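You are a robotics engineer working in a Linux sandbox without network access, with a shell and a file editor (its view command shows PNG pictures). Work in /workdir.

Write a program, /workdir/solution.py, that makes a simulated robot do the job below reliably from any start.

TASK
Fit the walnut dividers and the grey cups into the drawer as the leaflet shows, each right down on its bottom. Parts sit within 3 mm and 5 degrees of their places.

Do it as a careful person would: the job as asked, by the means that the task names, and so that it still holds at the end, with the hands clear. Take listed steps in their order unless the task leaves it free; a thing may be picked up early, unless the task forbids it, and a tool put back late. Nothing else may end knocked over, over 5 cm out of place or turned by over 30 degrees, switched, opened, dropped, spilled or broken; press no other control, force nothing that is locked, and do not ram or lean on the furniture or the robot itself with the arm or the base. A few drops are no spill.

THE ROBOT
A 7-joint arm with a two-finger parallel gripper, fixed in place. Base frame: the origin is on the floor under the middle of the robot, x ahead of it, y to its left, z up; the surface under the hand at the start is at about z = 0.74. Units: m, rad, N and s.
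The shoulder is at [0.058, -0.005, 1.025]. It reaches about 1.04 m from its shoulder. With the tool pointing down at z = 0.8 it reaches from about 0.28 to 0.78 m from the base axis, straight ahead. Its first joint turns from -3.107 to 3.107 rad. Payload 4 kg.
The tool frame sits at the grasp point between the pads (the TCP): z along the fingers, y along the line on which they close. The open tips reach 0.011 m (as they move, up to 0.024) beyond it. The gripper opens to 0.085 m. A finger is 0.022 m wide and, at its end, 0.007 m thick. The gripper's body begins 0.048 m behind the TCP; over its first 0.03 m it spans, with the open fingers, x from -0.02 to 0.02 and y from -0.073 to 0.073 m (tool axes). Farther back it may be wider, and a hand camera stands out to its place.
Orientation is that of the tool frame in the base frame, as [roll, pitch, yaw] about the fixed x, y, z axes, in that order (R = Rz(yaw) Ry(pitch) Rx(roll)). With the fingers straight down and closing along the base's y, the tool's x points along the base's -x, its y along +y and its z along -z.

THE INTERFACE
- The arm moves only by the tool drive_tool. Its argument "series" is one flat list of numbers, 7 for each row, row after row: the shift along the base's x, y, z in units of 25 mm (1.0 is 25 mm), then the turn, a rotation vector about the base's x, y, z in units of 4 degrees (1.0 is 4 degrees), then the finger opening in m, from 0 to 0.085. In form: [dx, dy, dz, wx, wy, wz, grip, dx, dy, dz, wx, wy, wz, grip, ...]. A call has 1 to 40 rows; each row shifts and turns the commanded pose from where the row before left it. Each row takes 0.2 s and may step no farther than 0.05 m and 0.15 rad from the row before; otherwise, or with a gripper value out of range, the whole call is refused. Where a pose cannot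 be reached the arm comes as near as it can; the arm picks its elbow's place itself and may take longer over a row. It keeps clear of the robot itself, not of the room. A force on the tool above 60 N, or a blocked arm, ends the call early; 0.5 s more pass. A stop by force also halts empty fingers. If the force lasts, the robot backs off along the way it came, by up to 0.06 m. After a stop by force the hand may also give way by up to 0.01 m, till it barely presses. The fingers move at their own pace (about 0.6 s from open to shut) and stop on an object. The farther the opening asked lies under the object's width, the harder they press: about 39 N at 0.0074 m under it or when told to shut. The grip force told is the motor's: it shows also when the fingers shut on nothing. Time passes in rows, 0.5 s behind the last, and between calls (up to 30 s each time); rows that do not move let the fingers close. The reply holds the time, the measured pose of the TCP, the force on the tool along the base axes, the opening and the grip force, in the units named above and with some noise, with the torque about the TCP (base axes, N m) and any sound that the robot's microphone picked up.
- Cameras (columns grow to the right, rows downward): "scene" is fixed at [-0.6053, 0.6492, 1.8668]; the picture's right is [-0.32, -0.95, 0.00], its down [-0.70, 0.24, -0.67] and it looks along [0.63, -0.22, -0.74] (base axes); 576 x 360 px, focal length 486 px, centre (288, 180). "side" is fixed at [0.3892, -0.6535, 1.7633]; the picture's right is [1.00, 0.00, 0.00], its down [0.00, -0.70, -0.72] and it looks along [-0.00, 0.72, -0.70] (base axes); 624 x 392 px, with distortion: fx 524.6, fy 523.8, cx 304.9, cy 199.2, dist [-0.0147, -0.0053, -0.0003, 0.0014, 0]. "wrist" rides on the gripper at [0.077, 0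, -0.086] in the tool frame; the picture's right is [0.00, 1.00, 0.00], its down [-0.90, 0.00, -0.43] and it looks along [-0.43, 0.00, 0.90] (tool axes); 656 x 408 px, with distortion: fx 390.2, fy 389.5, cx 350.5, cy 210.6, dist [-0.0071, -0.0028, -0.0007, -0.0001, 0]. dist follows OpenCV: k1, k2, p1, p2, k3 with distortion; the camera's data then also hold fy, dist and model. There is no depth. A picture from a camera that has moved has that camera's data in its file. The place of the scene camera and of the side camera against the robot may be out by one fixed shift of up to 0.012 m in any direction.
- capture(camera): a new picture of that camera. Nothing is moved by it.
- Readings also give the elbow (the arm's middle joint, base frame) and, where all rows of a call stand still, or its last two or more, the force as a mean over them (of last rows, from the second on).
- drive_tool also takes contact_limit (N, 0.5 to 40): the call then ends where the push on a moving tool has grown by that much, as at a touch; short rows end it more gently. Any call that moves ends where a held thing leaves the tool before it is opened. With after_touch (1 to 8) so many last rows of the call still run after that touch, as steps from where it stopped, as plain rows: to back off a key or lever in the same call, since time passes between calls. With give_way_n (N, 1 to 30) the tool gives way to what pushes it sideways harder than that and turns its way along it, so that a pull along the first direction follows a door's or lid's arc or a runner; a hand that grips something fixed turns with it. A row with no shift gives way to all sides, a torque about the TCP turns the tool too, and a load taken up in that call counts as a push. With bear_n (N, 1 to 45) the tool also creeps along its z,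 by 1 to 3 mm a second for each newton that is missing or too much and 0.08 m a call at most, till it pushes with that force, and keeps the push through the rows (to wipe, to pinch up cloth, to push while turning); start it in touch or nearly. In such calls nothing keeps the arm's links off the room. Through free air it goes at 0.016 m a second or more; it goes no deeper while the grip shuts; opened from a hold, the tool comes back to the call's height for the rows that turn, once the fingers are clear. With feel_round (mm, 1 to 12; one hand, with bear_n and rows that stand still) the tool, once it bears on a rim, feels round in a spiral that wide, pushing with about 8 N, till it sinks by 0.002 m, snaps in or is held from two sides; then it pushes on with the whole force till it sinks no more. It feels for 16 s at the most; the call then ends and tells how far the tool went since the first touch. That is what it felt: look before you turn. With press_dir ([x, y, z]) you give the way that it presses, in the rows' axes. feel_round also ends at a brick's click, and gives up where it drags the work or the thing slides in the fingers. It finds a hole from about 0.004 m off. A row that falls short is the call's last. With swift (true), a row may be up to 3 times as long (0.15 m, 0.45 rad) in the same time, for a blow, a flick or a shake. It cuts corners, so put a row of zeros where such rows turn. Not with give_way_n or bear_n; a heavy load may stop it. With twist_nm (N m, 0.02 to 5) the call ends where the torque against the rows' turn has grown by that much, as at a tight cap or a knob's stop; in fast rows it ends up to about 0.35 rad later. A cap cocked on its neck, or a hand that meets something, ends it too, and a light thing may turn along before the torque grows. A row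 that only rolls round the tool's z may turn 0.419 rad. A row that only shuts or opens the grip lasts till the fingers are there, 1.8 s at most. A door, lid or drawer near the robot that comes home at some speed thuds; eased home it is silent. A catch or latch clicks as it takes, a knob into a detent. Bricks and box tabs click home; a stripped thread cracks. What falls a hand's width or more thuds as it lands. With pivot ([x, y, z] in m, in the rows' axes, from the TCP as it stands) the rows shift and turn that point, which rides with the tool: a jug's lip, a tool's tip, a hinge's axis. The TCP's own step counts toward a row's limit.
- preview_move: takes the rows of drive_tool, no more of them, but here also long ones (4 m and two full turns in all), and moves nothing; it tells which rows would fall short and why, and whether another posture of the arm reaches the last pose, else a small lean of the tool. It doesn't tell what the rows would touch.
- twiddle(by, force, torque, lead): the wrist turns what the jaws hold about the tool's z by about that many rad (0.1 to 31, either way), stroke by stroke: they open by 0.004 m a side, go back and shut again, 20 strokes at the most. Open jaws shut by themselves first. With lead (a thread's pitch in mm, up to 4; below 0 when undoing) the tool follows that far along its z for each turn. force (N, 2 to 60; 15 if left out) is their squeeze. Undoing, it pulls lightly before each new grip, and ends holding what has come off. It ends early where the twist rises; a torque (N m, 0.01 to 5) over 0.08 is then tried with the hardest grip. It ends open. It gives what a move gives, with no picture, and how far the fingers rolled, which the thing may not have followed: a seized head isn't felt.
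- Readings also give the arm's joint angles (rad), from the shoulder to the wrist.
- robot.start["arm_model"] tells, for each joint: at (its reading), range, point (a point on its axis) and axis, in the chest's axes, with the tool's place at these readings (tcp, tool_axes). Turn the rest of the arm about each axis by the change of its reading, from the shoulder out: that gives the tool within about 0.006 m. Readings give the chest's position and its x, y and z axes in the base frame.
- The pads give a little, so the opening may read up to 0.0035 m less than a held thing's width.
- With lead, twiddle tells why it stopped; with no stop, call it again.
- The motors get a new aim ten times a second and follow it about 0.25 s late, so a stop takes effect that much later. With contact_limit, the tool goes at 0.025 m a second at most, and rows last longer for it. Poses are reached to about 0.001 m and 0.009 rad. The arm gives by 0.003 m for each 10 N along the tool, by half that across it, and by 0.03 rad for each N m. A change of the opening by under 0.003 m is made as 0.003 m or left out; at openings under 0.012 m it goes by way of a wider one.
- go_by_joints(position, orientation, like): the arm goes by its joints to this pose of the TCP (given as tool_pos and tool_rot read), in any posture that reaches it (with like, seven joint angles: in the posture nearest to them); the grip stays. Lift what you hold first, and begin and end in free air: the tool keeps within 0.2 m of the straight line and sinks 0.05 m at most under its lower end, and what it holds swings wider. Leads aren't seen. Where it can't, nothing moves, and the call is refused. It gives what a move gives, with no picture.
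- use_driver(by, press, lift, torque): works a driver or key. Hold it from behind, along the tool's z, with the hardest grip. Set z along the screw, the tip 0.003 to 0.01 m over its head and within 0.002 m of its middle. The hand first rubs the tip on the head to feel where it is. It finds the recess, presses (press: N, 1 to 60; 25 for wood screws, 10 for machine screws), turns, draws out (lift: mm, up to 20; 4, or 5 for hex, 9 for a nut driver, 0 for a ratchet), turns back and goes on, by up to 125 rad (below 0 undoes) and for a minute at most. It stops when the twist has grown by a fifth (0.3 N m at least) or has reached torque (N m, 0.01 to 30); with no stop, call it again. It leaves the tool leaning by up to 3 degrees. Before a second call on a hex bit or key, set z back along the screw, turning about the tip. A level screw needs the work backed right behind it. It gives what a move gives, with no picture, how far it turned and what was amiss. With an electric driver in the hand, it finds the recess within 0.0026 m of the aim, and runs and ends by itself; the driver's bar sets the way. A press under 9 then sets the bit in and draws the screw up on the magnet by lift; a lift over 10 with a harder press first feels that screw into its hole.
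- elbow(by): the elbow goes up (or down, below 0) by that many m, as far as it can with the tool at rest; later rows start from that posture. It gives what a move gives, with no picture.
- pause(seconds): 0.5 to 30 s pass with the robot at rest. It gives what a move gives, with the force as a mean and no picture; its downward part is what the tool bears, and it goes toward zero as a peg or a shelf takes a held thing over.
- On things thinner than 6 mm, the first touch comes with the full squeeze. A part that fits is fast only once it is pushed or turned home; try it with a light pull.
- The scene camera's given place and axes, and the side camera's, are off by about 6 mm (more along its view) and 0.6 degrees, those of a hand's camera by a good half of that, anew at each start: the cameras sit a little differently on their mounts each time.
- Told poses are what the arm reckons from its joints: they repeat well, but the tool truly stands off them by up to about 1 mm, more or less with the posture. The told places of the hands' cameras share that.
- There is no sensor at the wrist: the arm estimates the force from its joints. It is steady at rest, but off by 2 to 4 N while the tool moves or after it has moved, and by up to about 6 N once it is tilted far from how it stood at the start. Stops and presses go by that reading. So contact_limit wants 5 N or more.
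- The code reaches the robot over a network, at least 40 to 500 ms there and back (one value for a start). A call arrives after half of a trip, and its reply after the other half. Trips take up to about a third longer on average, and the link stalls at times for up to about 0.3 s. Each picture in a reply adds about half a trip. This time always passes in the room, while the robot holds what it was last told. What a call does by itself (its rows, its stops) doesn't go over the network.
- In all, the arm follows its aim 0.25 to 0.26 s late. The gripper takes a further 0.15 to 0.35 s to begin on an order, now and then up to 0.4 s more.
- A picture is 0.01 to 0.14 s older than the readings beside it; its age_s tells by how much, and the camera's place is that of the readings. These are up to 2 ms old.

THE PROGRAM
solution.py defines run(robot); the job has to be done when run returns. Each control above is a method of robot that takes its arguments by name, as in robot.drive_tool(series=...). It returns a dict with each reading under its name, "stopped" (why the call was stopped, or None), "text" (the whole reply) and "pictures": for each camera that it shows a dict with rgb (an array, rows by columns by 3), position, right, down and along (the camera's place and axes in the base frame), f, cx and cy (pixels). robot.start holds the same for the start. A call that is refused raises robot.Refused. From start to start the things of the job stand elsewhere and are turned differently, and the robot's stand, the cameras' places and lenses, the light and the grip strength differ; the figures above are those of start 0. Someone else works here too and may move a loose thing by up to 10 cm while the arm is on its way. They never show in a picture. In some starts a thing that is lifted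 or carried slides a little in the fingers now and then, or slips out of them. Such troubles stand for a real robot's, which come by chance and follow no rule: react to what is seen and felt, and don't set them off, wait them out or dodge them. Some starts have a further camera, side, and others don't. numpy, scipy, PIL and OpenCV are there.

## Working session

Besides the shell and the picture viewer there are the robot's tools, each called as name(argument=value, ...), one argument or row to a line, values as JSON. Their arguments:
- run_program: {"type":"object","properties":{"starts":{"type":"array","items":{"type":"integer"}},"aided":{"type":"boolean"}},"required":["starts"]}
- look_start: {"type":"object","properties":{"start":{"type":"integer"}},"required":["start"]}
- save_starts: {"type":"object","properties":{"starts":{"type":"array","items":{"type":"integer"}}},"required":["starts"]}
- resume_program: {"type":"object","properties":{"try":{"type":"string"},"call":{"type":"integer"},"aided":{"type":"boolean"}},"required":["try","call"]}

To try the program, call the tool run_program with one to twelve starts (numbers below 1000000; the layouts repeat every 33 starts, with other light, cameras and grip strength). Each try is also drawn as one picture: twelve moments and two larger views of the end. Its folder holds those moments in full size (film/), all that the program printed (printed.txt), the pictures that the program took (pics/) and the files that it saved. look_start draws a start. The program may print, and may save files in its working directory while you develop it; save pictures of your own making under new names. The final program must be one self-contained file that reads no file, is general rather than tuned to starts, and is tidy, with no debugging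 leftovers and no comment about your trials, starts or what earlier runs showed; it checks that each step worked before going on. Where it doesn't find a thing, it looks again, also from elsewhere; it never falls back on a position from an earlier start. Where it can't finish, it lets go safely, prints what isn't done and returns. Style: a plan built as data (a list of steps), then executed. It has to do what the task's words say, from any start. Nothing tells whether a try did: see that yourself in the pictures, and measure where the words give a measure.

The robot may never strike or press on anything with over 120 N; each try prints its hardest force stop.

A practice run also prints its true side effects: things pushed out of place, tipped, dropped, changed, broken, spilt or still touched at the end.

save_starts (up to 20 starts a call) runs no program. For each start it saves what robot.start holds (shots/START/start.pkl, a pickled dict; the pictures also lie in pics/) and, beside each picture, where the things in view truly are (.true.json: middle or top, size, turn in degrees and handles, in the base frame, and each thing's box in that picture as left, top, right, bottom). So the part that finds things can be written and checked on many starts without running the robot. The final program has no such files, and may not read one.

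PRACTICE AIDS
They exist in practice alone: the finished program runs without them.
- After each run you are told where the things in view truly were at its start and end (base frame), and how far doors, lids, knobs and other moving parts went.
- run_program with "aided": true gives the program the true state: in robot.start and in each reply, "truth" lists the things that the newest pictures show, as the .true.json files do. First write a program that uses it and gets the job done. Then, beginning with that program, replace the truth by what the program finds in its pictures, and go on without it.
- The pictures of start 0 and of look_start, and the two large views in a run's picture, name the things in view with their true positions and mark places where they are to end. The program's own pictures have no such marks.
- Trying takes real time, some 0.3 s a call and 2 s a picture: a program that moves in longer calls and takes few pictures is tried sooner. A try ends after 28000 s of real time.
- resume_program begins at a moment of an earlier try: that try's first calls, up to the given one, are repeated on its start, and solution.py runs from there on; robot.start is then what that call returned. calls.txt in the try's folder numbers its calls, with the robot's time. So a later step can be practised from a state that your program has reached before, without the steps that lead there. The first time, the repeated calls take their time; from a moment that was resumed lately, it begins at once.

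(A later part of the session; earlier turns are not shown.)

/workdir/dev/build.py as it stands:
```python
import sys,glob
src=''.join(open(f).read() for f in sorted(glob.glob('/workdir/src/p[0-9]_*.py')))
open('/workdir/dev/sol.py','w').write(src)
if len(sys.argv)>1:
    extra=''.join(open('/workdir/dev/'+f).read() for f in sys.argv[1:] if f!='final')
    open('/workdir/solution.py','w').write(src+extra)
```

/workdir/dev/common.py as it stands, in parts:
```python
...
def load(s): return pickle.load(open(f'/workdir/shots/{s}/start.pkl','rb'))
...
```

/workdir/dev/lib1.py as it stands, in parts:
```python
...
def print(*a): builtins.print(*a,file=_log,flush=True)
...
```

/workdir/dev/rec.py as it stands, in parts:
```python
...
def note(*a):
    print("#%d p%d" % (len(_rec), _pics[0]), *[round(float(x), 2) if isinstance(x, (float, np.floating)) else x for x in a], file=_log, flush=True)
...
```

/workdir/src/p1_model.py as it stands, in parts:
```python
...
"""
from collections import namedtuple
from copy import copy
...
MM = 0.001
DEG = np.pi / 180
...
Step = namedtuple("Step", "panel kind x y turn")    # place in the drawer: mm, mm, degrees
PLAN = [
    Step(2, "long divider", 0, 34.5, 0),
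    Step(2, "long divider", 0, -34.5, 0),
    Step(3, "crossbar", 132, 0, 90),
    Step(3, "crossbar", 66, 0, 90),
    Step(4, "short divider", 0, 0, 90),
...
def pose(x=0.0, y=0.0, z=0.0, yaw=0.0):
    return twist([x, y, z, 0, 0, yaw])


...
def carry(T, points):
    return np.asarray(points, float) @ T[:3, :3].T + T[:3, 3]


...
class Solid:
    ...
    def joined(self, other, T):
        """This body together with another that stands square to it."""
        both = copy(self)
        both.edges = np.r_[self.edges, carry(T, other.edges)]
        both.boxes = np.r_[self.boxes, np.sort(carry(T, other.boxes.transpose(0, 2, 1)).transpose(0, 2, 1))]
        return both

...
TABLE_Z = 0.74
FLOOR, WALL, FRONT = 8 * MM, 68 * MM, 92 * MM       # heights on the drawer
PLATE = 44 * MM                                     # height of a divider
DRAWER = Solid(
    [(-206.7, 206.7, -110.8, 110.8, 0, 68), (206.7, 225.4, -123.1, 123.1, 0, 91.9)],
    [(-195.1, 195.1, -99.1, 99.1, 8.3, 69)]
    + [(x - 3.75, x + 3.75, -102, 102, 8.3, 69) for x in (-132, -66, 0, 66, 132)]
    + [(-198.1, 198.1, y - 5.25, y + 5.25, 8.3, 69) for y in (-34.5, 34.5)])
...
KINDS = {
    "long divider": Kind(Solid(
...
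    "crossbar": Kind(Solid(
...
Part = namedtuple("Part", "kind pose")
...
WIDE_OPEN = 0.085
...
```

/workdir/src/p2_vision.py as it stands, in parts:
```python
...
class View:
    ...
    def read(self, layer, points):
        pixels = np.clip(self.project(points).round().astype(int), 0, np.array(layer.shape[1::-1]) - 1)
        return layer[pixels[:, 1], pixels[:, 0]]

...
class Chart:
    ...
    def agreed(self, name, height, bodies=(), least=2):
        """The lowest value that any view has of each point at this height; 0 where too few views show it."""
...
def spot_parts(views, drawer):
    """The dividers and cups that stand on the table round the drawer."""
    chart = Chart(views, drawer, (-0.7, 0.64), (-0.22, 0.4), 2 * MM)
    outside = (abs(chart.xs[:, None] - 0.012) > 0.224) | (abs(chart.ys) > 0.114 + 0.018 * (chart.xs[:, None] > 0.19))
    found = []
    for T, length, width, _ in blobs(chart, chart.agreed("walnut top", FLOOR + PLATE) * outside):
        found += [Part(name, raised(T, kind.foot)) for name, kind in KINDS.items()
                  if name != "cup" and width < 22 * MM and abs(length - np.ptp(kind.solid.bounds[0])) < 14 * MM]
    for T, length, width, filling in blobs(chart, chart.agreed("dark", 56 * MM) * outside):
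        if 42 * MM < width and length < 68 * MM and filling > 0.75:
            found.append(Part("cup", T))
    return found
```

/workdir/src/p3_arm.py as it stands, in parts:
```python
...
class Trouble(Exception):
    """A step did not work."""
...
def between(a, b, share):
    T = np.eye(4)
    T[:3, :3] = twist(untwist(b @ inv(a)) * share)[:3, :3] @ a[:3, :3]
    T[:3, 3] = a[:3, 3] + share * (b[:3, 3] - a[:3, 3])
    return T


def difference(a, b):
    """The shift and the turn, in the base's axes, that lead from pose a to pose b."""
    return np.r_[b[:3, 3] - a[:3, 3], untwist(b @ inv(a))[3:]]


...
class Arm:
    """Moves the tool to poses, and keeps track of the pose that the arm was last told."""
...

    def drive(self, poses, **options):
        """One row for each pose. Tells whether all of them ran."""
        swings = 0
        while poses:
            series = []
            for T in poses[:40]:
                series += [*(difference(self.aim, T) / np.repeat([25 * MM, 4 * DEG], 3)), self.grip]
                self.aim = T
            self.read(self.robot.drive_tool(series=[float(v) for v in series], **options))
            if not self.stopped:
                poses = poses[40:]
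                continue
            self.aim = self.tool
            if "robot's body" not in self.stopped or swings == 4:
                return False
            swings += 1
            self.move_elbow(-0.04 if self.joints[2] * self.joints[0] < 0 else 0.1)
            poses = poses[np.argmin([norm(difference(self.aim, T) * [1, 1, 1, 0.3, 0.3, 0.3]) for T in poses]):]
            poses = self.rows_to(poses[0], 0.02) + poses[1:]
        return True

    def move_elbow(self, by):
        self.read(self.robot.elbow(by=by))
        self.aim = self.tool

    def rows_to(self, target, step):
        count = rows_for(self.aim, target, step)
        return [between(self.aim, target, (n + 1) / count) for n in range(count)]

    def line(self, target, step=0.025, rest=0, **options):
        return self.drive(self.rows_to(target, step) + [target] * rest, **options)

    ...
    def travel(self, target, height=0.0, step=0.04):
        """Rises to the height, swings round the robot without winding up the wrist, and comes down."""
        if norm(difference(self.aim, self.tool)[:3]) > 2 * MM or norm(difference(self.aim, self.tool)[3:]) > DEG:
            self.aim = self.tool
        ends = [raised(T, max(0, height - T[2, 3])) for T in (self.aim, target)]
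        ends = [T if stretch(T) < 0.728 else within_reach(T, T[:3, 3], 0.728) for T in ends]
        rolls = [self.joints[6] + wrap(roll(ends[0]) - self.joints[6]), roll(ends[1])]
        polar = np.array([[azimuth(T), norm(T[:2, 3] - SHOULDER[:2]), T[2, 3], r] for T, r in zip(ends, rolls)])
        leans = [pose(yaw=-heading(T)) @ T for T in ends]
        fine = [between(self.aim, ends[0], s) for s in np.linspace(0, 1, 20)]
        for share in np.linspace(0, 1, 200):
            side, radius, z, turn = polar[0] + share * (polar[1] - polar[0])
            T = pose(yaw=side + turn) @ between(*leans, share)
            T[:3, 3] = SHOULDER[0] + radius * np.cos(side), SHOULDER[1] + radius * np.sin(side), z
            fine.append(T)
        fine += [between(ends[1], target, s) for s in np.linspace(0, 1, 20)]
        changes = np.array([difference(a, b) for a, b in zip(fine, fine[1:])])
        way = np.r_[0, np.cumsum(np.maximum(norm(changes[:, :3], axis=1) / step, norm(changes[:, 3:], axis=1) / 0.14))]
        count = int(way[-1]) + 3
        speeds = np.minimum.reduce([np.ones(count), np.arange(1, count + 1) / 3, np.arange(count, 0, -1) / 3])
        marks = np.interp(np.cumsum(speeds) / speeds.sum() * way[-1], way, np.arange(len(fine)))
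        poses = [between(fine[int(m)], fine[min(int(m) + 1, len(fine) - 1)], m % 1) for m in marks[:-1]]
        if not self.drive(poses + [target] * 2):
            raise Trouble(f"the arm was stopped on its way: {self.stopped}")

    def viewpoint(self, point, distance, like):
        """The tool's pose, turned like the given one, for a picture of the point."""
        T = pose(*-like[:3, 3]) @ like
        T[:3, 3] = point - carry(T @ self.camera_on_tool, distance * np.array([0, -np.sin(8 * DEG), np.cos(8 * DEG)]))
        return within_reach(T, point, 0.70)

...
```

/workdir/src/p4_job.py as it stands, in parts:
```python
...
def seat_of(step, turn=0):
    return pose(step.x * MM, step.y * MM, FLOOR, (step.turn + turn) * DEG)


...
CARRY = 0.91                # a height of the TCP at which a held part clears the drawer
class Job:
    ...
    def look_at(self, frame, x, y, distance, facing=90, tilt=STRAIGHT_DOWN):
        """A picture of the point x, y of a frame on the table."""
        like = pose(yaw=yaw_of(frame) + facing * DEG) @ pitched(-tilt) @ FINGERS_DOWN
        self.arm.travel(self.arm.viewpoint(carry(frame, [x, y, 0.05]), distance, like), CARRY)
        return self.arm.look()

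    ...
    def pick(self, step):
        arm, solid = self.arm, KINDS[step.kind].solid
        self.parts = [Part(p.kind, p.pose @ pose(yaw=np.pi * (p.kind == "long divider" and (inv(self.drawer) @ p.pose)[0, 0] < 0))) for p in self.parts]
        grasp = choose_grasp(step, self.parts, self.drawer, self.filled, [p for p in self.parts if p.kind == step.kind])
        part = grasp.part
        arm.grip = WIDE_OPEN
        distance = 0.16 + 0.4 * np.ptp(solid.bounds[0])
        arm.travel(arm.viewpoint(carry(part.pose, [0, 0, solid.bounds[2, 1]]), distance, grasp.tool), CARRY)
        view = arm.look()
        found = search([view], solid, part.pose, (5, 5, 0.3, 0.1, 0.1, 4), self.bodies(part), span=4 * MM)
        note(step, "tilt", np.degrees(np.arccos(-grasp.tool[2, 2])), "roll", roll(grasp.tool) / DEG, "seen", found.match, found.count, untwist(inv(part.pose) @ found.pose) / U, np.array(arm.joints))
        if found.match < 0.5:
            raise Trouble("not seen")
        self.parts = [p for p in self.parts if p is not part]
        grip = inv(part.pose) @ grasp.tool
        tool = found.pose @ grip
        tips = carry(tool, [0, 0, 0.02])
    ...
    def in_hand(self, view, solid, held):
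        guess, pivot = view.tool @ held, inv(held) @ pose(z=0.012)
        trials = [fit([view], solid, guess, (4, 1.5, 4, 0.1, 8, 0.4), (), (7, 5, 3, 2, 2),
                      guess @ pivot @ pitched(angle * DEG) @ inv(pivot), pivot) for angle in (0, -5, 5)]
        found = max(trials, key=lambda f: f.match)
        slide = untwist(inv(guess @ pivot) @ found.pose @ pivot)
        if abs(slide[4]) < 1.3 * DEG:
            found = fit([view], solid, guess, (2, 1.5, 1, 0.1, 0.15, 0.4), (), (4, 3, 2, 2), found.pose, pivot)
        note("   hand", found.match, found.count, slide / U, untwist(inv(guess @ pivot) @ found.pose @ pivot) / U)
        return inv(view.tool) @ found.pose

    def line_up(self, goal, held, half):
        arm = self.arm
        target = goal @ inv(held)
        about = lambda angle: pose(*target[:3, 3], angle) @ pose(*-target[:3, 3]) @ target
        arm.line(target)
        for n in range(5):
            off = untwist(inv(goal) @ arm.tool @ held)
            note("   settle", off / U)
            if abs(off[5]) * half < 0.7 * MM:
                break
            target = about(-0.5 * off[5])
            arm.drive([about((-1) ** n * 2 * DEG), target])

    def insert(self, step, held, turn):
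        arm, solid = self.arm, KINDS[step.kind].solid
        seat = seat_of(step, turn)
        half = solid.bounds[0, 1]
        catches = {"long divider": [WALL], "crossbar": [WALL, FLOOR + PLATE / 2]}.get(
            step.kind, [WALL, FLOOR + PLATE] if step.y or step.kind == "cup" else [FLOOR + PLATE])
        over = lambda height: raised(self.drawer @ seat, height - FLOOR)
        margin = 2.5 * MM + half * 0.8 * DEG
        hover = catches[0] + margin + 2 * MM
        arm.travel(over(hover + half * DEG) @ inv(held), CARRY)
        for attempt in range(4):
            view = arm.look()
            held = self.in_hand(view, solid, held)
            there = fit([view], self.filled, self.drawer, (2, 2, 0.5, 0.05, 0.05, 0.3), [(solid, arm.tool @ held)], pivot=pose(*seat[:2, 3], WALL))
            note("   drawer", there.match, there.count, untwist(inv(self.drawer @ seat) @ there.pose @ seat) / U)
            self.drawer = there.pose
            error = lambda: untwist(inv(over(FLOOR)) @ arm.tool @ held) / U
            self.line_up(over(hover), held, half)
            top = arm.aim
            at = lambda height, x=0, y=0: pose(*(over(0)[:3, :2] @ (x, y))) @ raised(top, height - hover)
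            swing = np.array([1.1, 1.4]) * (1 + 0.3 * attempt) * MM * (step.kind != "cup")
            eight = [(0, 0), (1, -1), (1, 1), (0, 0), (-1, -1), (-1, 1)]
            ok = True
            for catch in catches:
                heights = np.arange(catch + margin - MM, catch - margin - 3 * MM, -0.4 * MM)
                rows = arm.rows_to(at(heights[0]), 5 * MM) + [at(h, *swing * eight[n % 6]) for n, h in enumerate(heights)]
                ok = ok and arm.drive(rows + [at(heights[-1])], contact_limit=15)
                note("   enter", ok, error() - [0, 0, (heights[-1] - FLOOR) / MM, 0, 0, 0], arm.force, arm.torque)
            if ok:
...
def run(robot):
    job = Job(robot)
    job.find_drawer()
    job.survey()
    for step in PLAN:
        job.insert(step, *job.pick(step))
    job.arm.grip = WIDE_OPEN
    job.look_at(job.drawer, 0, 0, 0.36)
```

View /workdir/v/a.png

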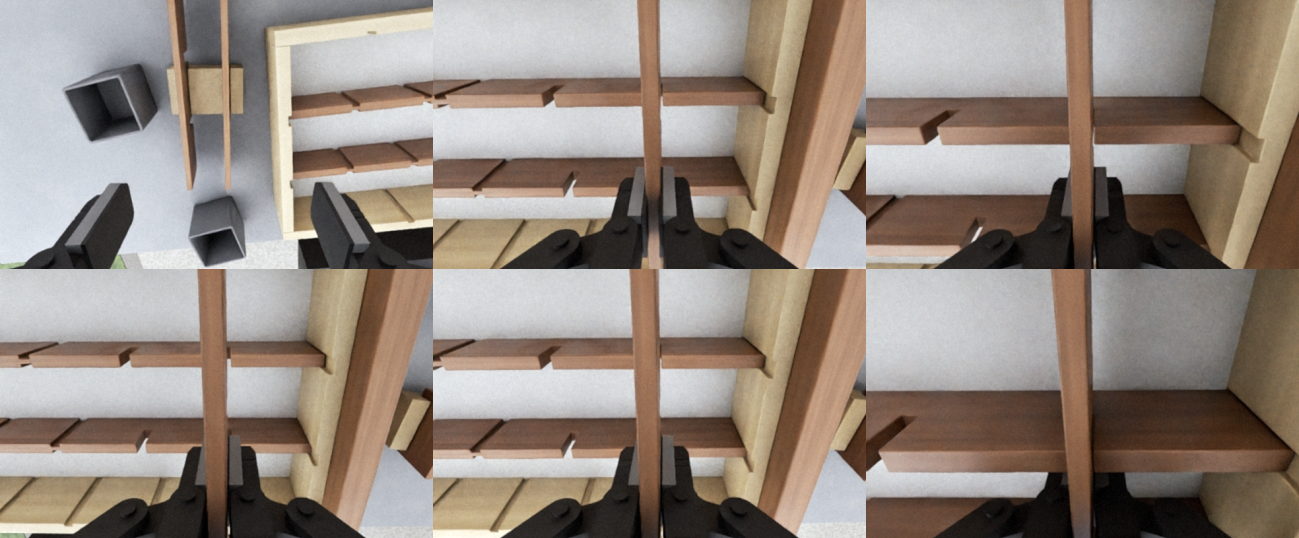

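```bash
cd /workdir/src; python3 - <<'E'
s=open('p1_model.py').read()
s=s.replace("FLOOR, WALL, FRONT = 8 * MM,","FLOOR, WALL, FRONT = 8.5 * MM,").replace("8.3, 69","8.5, 69")
open('p1_model.py','w').write(s)
s=open('p2_vision.py').read()
s=s.replace('chart.agreed("walnut top", FLOOR + PLATE)','chart.agreed("walnut top", KINDS["crossbar"].foot + PLATE)')
open('p2_vision.py','w').write(s)

s=open('p3_arm.py').read()
a=s.index("    def drive("); b=s.index("    def move_elbow(")
s=s[:a]+'''    def drive(self, poses, **options):
        """One row for each pose. Tells whether all of them ran."""
        swings = 0
        while poses:
            way = [self.aim] + poses[:40]
            series = [float(v) for a, b in zip(way, way[1:])
                      for v in (*difference(a, b) / np.repeat([25 * MM, 4 * DEG], 3), self.grip)]
            self.read(self.robot.drive_tool(series=series, **options))
            if not self.stopped:
                self.aim, poses = way[-1], poses[40:]
                continue
            row = int(np.clip(int((re.findall(r"row (\\d+)", self.stopped) or [1])[0]), 1, len(way) - 1))
            self.aim = self.tool
            if "row's line" in self.stopped:
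                line, gone = way[row][:3, 3] - way[row - 1][:3, 3], self.tool[:3, 3] - way[row - 1][:3, 3]
                self.aim = between(way[row - 1], way[row], gone @ line / (line @ line + 1e-12))
            if "robot's body" not in self.stopped or swings == 4:
                return False
            swings += 1
            self.move_elbow(-0.04 if self.joints[2] * self.joints[0] < 0 else 0.1)
            poses = self.rows_to(way[row], 0.02) + poses[row:]
        return True

    def glide(self, poses):
        """Drives through free air, where the reading also tells how far the aim has drifted."""
        if not self.drive(poses + poses[-1:]):
            raise Trouble(f"the arm was stopped on its way: {self.stopped}")
        drift = difference(self.aim, self.tool)
        self.aim = between(self.aim, self.tool, 1 if norm(drift[:3]) > 2.5 * MM or norm(drift[3:]) > DEG else 0.3)

'''+s[b:]
s=s.replace('''        if norm(difference(self.aim, self.tool)[:3]) > 2 * MM or norm(difference(self.aim, self.tool)[3:]) > DEG:
            self.aim = self.tool
''','')
s=s.replace('''        if not self.drive(poses + [target] * 2):
            raise Trouble(f"the arm was stopped on its way: {self.stopped}")
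''','''        self.glide(poses + [target])
''')
s=s.replace('''    def viewpoint(self, point, distance, like):
        """The tool's pose, turned like the given one, for a picture of the point."""''','''    def viewpoint(self, point, distance, like, up=8 * DEG):
        """The tool's pose, turned like the given one, for a picture that has the point so far up."""''')
s=s.replace("np.array([0, -np.sin(8 * DEG), np.cos(8 * DEG)])","np.array([0, -np.sin(up), np.cos(up)])")
open('p3_arm.py','w').write(s)
s=open('p1_model.py').read()
s=s.replace("from collections import","import re\nfrom collections import")
open('p1_model.py','w').write(s)

s=open('p4_job.py').read()
s=s.replace('''        distance = 0.16 + 0.4 * np.ptp(solid.bounds[0])
        arm.travel(arm.viewpoint(carry(part.pose, [0, 0, solid.bounds[2, 1]]), distance, grasp.tool), CARRY)
''','''        half = solid.bounds[0, 1]
        end = carry(part.pose, [0, 0, solid.bounds[2, 1]]) + half * grasp.tool[:3, 0] * (1, 1, 0)
        arm.travel(arm.viewpoint(end, 0.14 + 0.7 * half, grasp.tool, 21 * DEG), CARRY)
''')
s=s.replace("inv(held) @ pose(z=0.012)","inv(held) @ pose(z=0.02)")
s=s.replace('''        arm.line(target)
        for n in range(5):''','''        arm.glide(arm.rows_to(target, 0.02))
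        for n in range(5):''')
s=s.replace('''            if abs(off[5]) * half < 0.7 * MM:
                break
            target = about(-0.5 * off[5])
            arm.drive([about((-1) ** n * 2 * DEG), target])
''','''            skewed = abs(off[5]) * half > 0.7 * MM
            if not skewed and norm(off[:2]) < 0.8 * MM:
                break
            arm.glide([about((-1) ** n * 2 * DEG)] * int(skewed) + [target])
        return target
''')
s=s.replace('''            self.line_up(over(hover), held, half)
            top = arm.aim
''','''            top = self.line_up(over(hover), held, half)
''')
a=s.index("            swing = np.array"); b=s.index("            if ok:\n")
s=s[:a]+'''            swing = np.array([1.3, 1.8]) * (1 + 0.3 * attempt) * MM * (step.kind != "cup")
            eight = [(0, 0), (1, -1), (1, 1), (0, 0), (-1, -1), (-1, 1)]
            ok = True
            for catch in catches:
                for first, last in [(catch + margin - MM, catch - 2 * MM), (catch - 2 * MM, catch - margin - 2.5 * MM)]:
                    for wider in (1, 1.5, 2) if ok else ():
                        heights = np.linspace(first if wider == 1 else last, last, 12)
                        rows = arm.rows_to(at(heights[0]), 5 * MM) + [at(h, *wider * swing * eight[n % 6]) for n, h in enumerate(heights)]
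                        ok = arm.drive(rows + [at(last)], contact_limit=12)
                        lag = error()[2] * MM - (last - FLOOR)
                        note("   enter", ok, error() - [0, 0, (last - FLOOR) / MM, 0, 0, 0], arm.force, arm.torque)
                        ok = ok and lag < 1.2 * MM
                        if ok:
                            break
'''+s[b:]
s=s.replace('''    for step in PLAN:
        job.insert''','''    for step in PLAN:
        mark(job)
        job.insert''')
open('p4_job.py','w').write(s)
E
cd ../dev; cat >> rec.py <<'E'
_marks = []
def mark(job):
    st = {k: v for k, v in job.__dict__.items() if k not in ("robot", "arm", "filled", "parts")}
    st["parts"] = [tuple(p) for p in job.parts]
    _marks.append((_base[0] + len(_rec), st, {k: v for k, v in job.arm.__dict__.items() if k != "robot"}))
    _pk.dump(_marks, open("marks.pkl", "wb")); note("MARK", _base[1] + len(_marks) - 1, "call", _marks[-1][0], "t", _rec and [r[2]["t"] for r in _rec if "t" in r[2]][-1])
_base = [0, 0]
E
cat > resume.py <<'E'
# usage: resume.py RUN MARK [LAST] -> solution.py that goes on from that mark
import sys,glob,pickle,base64,subprocess
d=glob.glob('/workdir/runs/%s*'%sys.argv[1])[0]; marks=pickle.load(open(d+'/marks.pkl','rb')); k=int(sys.argv[2]); last=int(sys.argv[3]) if len(sys.argv)>3 else 13
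first=int([l for l in open(d+'/log.txt') if 'MARK' in l][0].split()[3]); m=marks[k-first]
src=''.join(open(f).read() for f in sorted(glob.glob('/workdir/src/p[0-9]_*.py')))
src+='''

def run(robot):
    import base64
    call, st, arm = _pk.loads(base64.b64decode(%r)); _base[:] = call, %d
    job = Job.__new__(Job); job.robot = robot; job.__dict__.update(st); job.parts = [Part(*p) for p in st["parts"]]
    job.arm = Arm.__new__(Arm); job.arm.__dict__.update(arm); job.arm.robot = robot
    job.filled = DRAWER
    for step in PLAN[:%d]: job.filled = job.filled.joined(KINDS[step.kind].solid, seat_of(step))
    for step in PLAN[%d:%d]:
        mark(job)
        job.insert(step, *job.pick(step))
    job.arm.grip = WIDE_OPEN
    job.look_at(job.drawer, 0, 0, 0.36)
'''%(base64.b64encode(pickle.dumps(m)),k,k,k,last)
open('/workdir/solution.py','w').write(src+open('/workdir/dev/rec.py').read()); print('try',d.split('/')[-1],'call',m[0])
E
cat > lg.sh <<'E'
#!/bin/bash
# compact log of a run
cat /workdir/runs/$1*/log.txt | grep -v -e ' up ' -e ' down ' -e ' open ' -e 'as much as was' -e '^  ' | sed 's/  */ /g; s/\[ /[/g; s/ \]/]/g; s/Step(panel=., kind=//' | cut -c1-${2:-170}
E
chmod +x lg.sh; python3 build.py rec.py
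```

```text
(no output)
```

run_program(
  starts=[4],
)

```text
start 4: the program crashed; ended at 126 s after 61 calls; force stops 0; side effects: none; picture: runs/015_start4/film.png
truly, at the start (base frame, m): long divider middle [0.601, 0.073, 0.77], turned -95.0 degrees; long divider middle [0.641, 0.07, 0.77], turned -95.0 degrees; notched crossbar middle [0.475, 0.348, 0.77], turned -96.0 degrees; notched crossbar middle [0.47, 0.307, 0.77], turned -96.0 degrees; short divider middle [0.381, -0.248, 0.77], turned -98.0 degrees; short divider middle [0.374, -0.293, 0.77], turned -98.0 degrees; short divider middle [0.368, -0.337, 0.77], turned -98.0 degrees; short divider middle [0.534, -0.247, 0.77], turned -125.0 degrees; short divider middle [0.508, -0.283, 0.77], turned -125.0 degrees; short divider middle [0.481, -0.32, 0.77], turned -125.0 degrees; square cup middle [0.29, 0.34, 0.769], turned 12.0 degrees; square cup middle [0.475, 0.419, 0.769], turned 97.0 degrees; square cup middle [0.683, 0.335, 0.769], turned 71.0 degrees; grooved drawer middle [0.415, 0.045, 0.786], turned -90.0 degrees; wide slotted block middle [0.508, -0.283, 0.751], turned -125.0 degrees; wide slotted block middle [0.374, -0.293, 0.751], turned -98.0 degrees
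truly, at the end (base frame, m): long divider middle [0.449, 0.055, 0.771], turned -90.0 degrees; long divider middle [0.381, 0.055, 0.771], turned -90.0 degrees; notched crossbar middle [0.475, 0.348, 0.77], turned -96.0 degrees; notched crossbar middle [0.47, 0.307, 0.77], turned -96.0 degrees; short divider middle [0.381, -0.248, 0.77], turned -98.0 degrees; short divider middle [0.374, -0.293, 0.77], turned -98.0 degrees; short divider middle [0.368, -0.337, 0.77], turned -98.0 degrees; short divider middle [0.534, -0.247, 0.77], turned -125.0 degrees; short divider middle [0.508, -0.283, 0.77], turned -125.0 degrees; short divider middle [0.481, -0.32, 0.77], turned -125.0 degrees; square cup middle [0.29, 0.34, 0.769], turned 12.0 degrees; square cup middle [0.475, 0.419, 0.769], turned 97.0 degrees; square cup middle [0.683, 0.335, 0.769], turned 71.0 degrees; grooved drawer middle [0.415, 0.045, 0.786], turned -90.0 degrees; long slotted block middle [0.619, 0.071, 0.751], turned -5.0 degrees; narrow slotted block middle [0.473, 0.327, 0.751], turned -96.0 degrees
Traceback (most recent call last):
  File "solution.py", line 871, in run
    try: _run(_Recorder(robot))
         ~~~~^^^^^^^^^^^^^^^^^^
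  File "solution.py", line 845, in run
    job.insert(step, *job.pick(step))
                      ~~~~~~~~^^^^^^
  File "solution.py", line 734, in pick
    grasp = choose_grasp(step, self.parts, self.drawer, self.filled, [p for p in self.parts if p.kind == step.kind])
  File "solution.py", line 688, in choose_grasp
    raise Trouble(f"no {step.kind} is within reach")
<run_path>.Trouble: no crossbar is within reach
```

```bash
/workdir/dev/lg.sh 015 130 | tail -n +19
```

```text
#56 p19 enter True [-0.2 0.27 -0. -0.23 0.12 -0.] [0.4 0.8 -2.3] [-0.11 0.07 -0.06]
#57 p19 enter True [-0.09 0.19 -0.25 -0.05 0.12 -0.] [0.3 2.9 -0.5] [-0.21 0.13 -0.09]
#58 p19 lower False [-0.18 0.39 0.19 0.18 -0.11 -0.12] [0.7 -0.3 1.2] [0.12 0.12 0.]
#59 p20 hand 0.88 167 [-0.07 0.06 -0.42 -0.03 -1.23 -0.08] [0.46 0.06 -0.36 0.01 -0.08 0.]
#61 p20 MARK 2 call 61 t 125.4
#61 p20 Traceback (most recent call last):
<run_path>.Trouble: no crossbar is within reach

#61 p20 real 144.45 cpu 7.32
```

```bash
cd /workdir; ls; ls dev src runs; wc -l src/*.py; cat src/p1_model.py
```

```text
dev
pics
runs
shots
solution.py
src
start0
v
dev:
build.py
cal.pkl
common.py
geo1.pkl
geo1.py
geo2.py
leafchk.py
lg.sh
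lib0.py
lib1.py
probe1.py
rec.py
resume.py
sol.py
t1.py
t2.py
t3.py
t4.py
t5.py
t6.py
t7.py
t8.py
vis0.py

runs:
002_start1
004_start4
005_start4
006_start4
007_start4
008_start15
008_start16
008_start19
008_start2
008_start20
008_start7
009_start16
010_start16
011_start16
012_start4
013_start4
014_start4
015_start4

src:
p1_model.py
p2_vision.py
p3_arm.py
p4_job.py
  215 src/p1_model.py
  268 src/p2_vision.py
  151 src/p3_arm.py
  213 src/p4_job.py
  847 total
"""Fits the walnut dividers and the grey cups into the drawer, as the leaflet shows.

Poses are 4 x 4 matrices in the base frame. The drawer's frame lies on the table under the middle
of its hollow, with x toward the walnut front. A part's frame lies in the middle of its bottom,
with x along its length and y across the two faces that the fingers take.
"""
import re
from collections import namedtuple
from copy import copy

import cv2
import numpy as np
from numpy.linalg import inv, norm
from scipy.optimize import least_squares
from scipy.spatial import cKDTree
from scipy.spatial.transform import Rotation

MM = 0.001
DEG = np.pi / 180

# ---------------------------------------------------------------------------------- the plan

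Step = namedtuple("Step", "panel kind x y turn")    # place in the drawer: mm, mm, degrees

PLAN = [
    Step(2, "long divider", 0, 34.5, 0),
    Step(2, "long divider", 0, -34.5, 0),
    Step(3, "crossbar", 132, 0, 90),
    Step(3, "crossbar", 66, 0, 90),
    Step(4, "short divider", 0, 0, 90),
    Step(4, "short divider", -132, 0, 90),
    Step(4, "short divider", -66, -69, 90),
    Step(5, "short divider", 0, 69, 90),
    Step(5, "short divider", -66, 69, 90),
    Step(5, "short divider", -132, 69, 90),
    Step(6, "cup", 99, -69, 0),
    Step(6, "cup", 99, 69, 0),
    Step(6, "cup", 165, 0, 0),
]


# ------------------------------------------------------------------------------------- poses

def pose(x=0.0, y=0.0, z=0.0, yaw=0.0):
    return twist([x, y, z, 0, 0, yaw])


def twist(six):
    """The pose with this shift and this rotation vector."""
    T = np.eye(4)
    T[:3, :3] = Rotation.from_rotvec(six[3:]).as_matrix()
    T[:3, 3] = six[:3]
    return T


def untwist(T):
    return np.r_[T[:3, 3], Rotation.from_matrix(T[:3, :3]).as_rotvec()]


def pitched(angle):
    return twist([0, 0, 0, 0, angle, 0])


def raised(T, height):
    return pose(z=height) @ T


def carry(T, points):
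    return np.asarray(points, float) @ T[:3, :3].T + T[:3, 3]


def yaw_of(T):
    return np.arctan2(T[1, 0], T[0, 0])


def wrap(angle, period=2 * np.pi):
    return (angle + period / 2) % period - period / 2


def lattice(*axes):
    """All combinations of the given coordinates, one point a row."""
    return np.stack(np.meshgrid(*axes, indexing="ij"), -1).reshape(-1, len(axes))


# ------------------------------------------------------------------------------------ shapes

class Solid:
    """A body of boxes less cut-outs, each given as x0, x1, y0, y1, z0, z1 in mm."""

    def __init__(self, boxes, cuts=()):
        boxes, cuts = (np.array(b, float).reshape(-1, 3, 2) * MM for b in (boxes, cuts))
        self.bounds = np.c_[boxes[:, :, 0].min(0), boxes[:, :, 1].max(0)]
        planes = [np.unique(np.concatenate([boxes, cuts])[:, k].round(7)) for k in range(3)]
        middles = lattice(*[(p[1:] + p[:-1]) / 2 for p in planes])[:, None]
        within = [((middles > b[..., 0]) & (middles < b[..., 1])).all(2).any(1) for b in (boxes, cuts)]
        filled = (within[0] & ~within[1]).reshape([len(p) - 1 for p in planes])
        self.edges = np.array(list(self._edges(filled, planes)))
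        self.boxes = np.array(list(self._boxes(filled, planes)))

    @staticmethod
    def _edges(filled, planes):
        """Grid lines with one or three filled cells round them."""
        for k in range(3):
            i, j = [a for a in range(3) if a != k]
            cells = np.pad(filled, 1).astype(int).transpose(i, j, k)
            around = [cells[:-1, :-1], cells[1:, :-1], cells[:-1, 1:], cells[1:, 1:]]
            pattern = sum(c << n for n, c in enumerate(around)) * (sum(around) % 2)
            for a, b in np.argwhere(pattern.any(2)):
                changes = np.flatnonzero(np.diff(pattern[a, b]))
                for first, last in zip(changes, changes[1:]):
                    if pattern[a, b, first + 1]:
                        edge = np.zeros((2, 3))
                        edge[:, i], edge[:, j], edge[:, k] = planes[i][a], planes[j][b], planes[k][[first, last]]
                        yield edge

    @staticmethod
    def _boxes(filled, planes):
        """Large boxes that together cover the filled cells."""
        left = filled.copy()
        while left.any():
            low = np.argwhere(left)[0]
            high = low + 1
            for k in (2, 1, 0):
                step = np.eye(3, dtype=int)[k]
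                while high[k] < filled.shape[k] and filled[tuple(map(slice, low, high + step))].all():
                    high += step
            left[tuple(map(slice, low, high))] = False
            yield [planes[k][[low[k], high[k]]] for k in range(3)]

    def joined(self, other, T):
        """This body together with another that stands square to it."""
        both = copy(self)
        both.edges = np.r_[self.edges, carry(T, other.edges)]
        both.boxes = np.r_[self.boxes, np.sort(carry(T, other.boxes.transpose(0, 2, 1)).transpose(0, 2, 1))]
        return both

    def edge_points(self, counts):
        """So many points on each edge, with their edge's direction and number."""
        spans = self.edges[:, 1] - self.edges[:, 0]
        edge = np.repeat(np.arange(len(counts)), counts)
        share = (np.arange(len(edge)) - (np.cumsum(counts) - counts)[edge] + 1) / (counts[edge] + 1)
        return self.edges[edge, 0] + share[:, None] * spans[edge], spans[edge] / norm(spans[edge], axis=1)[:, None], edge

    def hides(self, eye, points):
        rays = points - eye
        rays[abs(rays) < 1e-9] = 1e-9
        ends = 1 - 0.2 * MM / norm(rays, axis=1)
        hidden = np.zeros(len(points), bool)
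        for box in self.boxes:
            low, high = (box[:, 0] - eye) / rays, (box[:, 1] - eye) / rays
            enter, leave = np.minimum(low, high).max(1), np.maximum(low, high).min(1)
            hidden |= (enter < leave) & (leave > 0) & (enter < ends)
        return hidden

    def distance(self, points):
        """From the nearest of the points to the body."""
        outside = np.maximum(self.boxes[:, :, 0] - points[:, None], points[:, None] - self.boxes[:, :, 1])
        return norm(np.maximum(outside, 0), axis=2).min()


TABLE_Z = 0.74
FLOOR, WALL, FRONT = 8.5 * MM, 68 * MM, 92 * MM       # heights on the drawer
PLATE = 44 * MM                                     # height of a divider
DRAWER = Solid(
    [(-206.7, 206.7, -110.8, 110.8, 0, 68), (206.7, 225.4, -123.1, 123.1, 0, 91.9)],
    [(-195.1, 195.1, -99.1, 99.1, 8.5, 69)]
    + [(x - 3.75, x + 3.75, -102, 102, 8.5, 69) for x in (-132, -66, 0, 66, 132)]
    + [(-198.1, 198.1, y - 5.25, y + 5.25, 8.5, 69) for y in (-34.5, 34.5)])

# turns: the turns about z, in degrees, that leave the part looking the same
# foot: its height over the table while it waits; bites: how deep the fingers may take it, in mm, best first
Kind = namedtuple("Kind", "solid turns foot bites")
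KINDS = {
    "long divider": Kind(Solid(
        [(-197.25, 197.25, -4.5, 4.5, 0, 44)],
        [(x - 3.75, x + 3.75, -5, 5, 22, 45) for x in (66, 132)]
        + [(x - 3.75, x + 3.75, y, y + 4, -1, 45) for x in (-132, -66, 0) for y in (-5.5, 1.5)]), (0,), 8 * MM, (25, 18)),
    "crossbar": Kind(Solid(
        [(-101.25, 101.25, -3, 3, 0, 44)],
        [(x - 5.25, x + 5.25, -4, 4, -1, 22) for x in (-34.5, 34.5)]), (0, 180), 8 * MM, (25, 18, 13, 9)),
    "short divider": Kind(Solid([(-32.25, 32.25, -3, 3, 0, 44)]), (0, 180), 8 * MM, (25, 18, 13, 9)),
    "cup": Kind(Solid([(-28.4, 28.4, -28.4, 28.4, 0, 58)], [(-26, 26, -26, 26, 3, 59)]), (0, 90, 180, 270), 0, (11,)),
}
Part = namedtuple("Part", "kind pose")

SHOULDER = np.array([0.06, 0.0, 1.025])
WRIST_TO_TCP = 0.3095
FINGERS_DOWN = twist([0, 0, 0, np.pi, 0, 0])         # the camera is on the side of +x
WIDE_OPEN = 0.085


def tip_reach(opening):
    """How far the finger tips stand out beyond the TCP."""
    return np.interp(opening, [0, 0.02, 0.04, 0.057, 0.07, 0.085], [24, 23.5, 22, 19, 16, 11]) * MM


def finger_boxes(opening):
    """Boxes round the pad, the link and the knuckle of each finger, in the tool frame."""
    y, z = opening / 2 / MM, tip_reach(opening) / MM
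    one = np.array([(-11, 11, y, y + 7, z - 38, z), (-9, 9, y, y + 13, z - 50, z - 8),
                    (-14, 14, y, y + 22, z - 62, z - 44), (-14, 14, y + 15, y + 38, z - 80, z - 47)])
    other = one[:, [0, 1, 3, 2, 4, 5]] * (1, 1, -1, -1, 1, 1)
    return np.r_[one, other].reshape(-1, 3, 2) * MM


def hand_points(opening):
    """Points all over the outside of the fingers, the gripper's body and the camera, in the tool frame."""
    y, z = opening / 2 / MM, tip_reach(opening) / MM
    side = np.array([(11, y, z), (11, y + 7, z), (11, y + 8, z - 20), (13, y + 14, z - 37), (14, y + 29, z - 45),
                     (14, 58 + 0.35 * y, z - 82), (38, 62 + 0.25 * y, -100), (45, 45, -170)])
    side = np.concatenate([np.linspace(a, b, 6, endpoint=False) for a, b in zip(side, side[1:])])
    fingers = (side * lattice((-1, 0, 1), (-1, 1), (1,))[:, None]).reshape(-1, 3)
    palm = lattice((-20, 20), (-y - 10, 0, y + 10), (z - 42, z - 60))
    camera = lattice((45, 70, 100), (-35, 0, 35), (-72, -130))
    return np.r_[fingers, palm, camera] * MM
```

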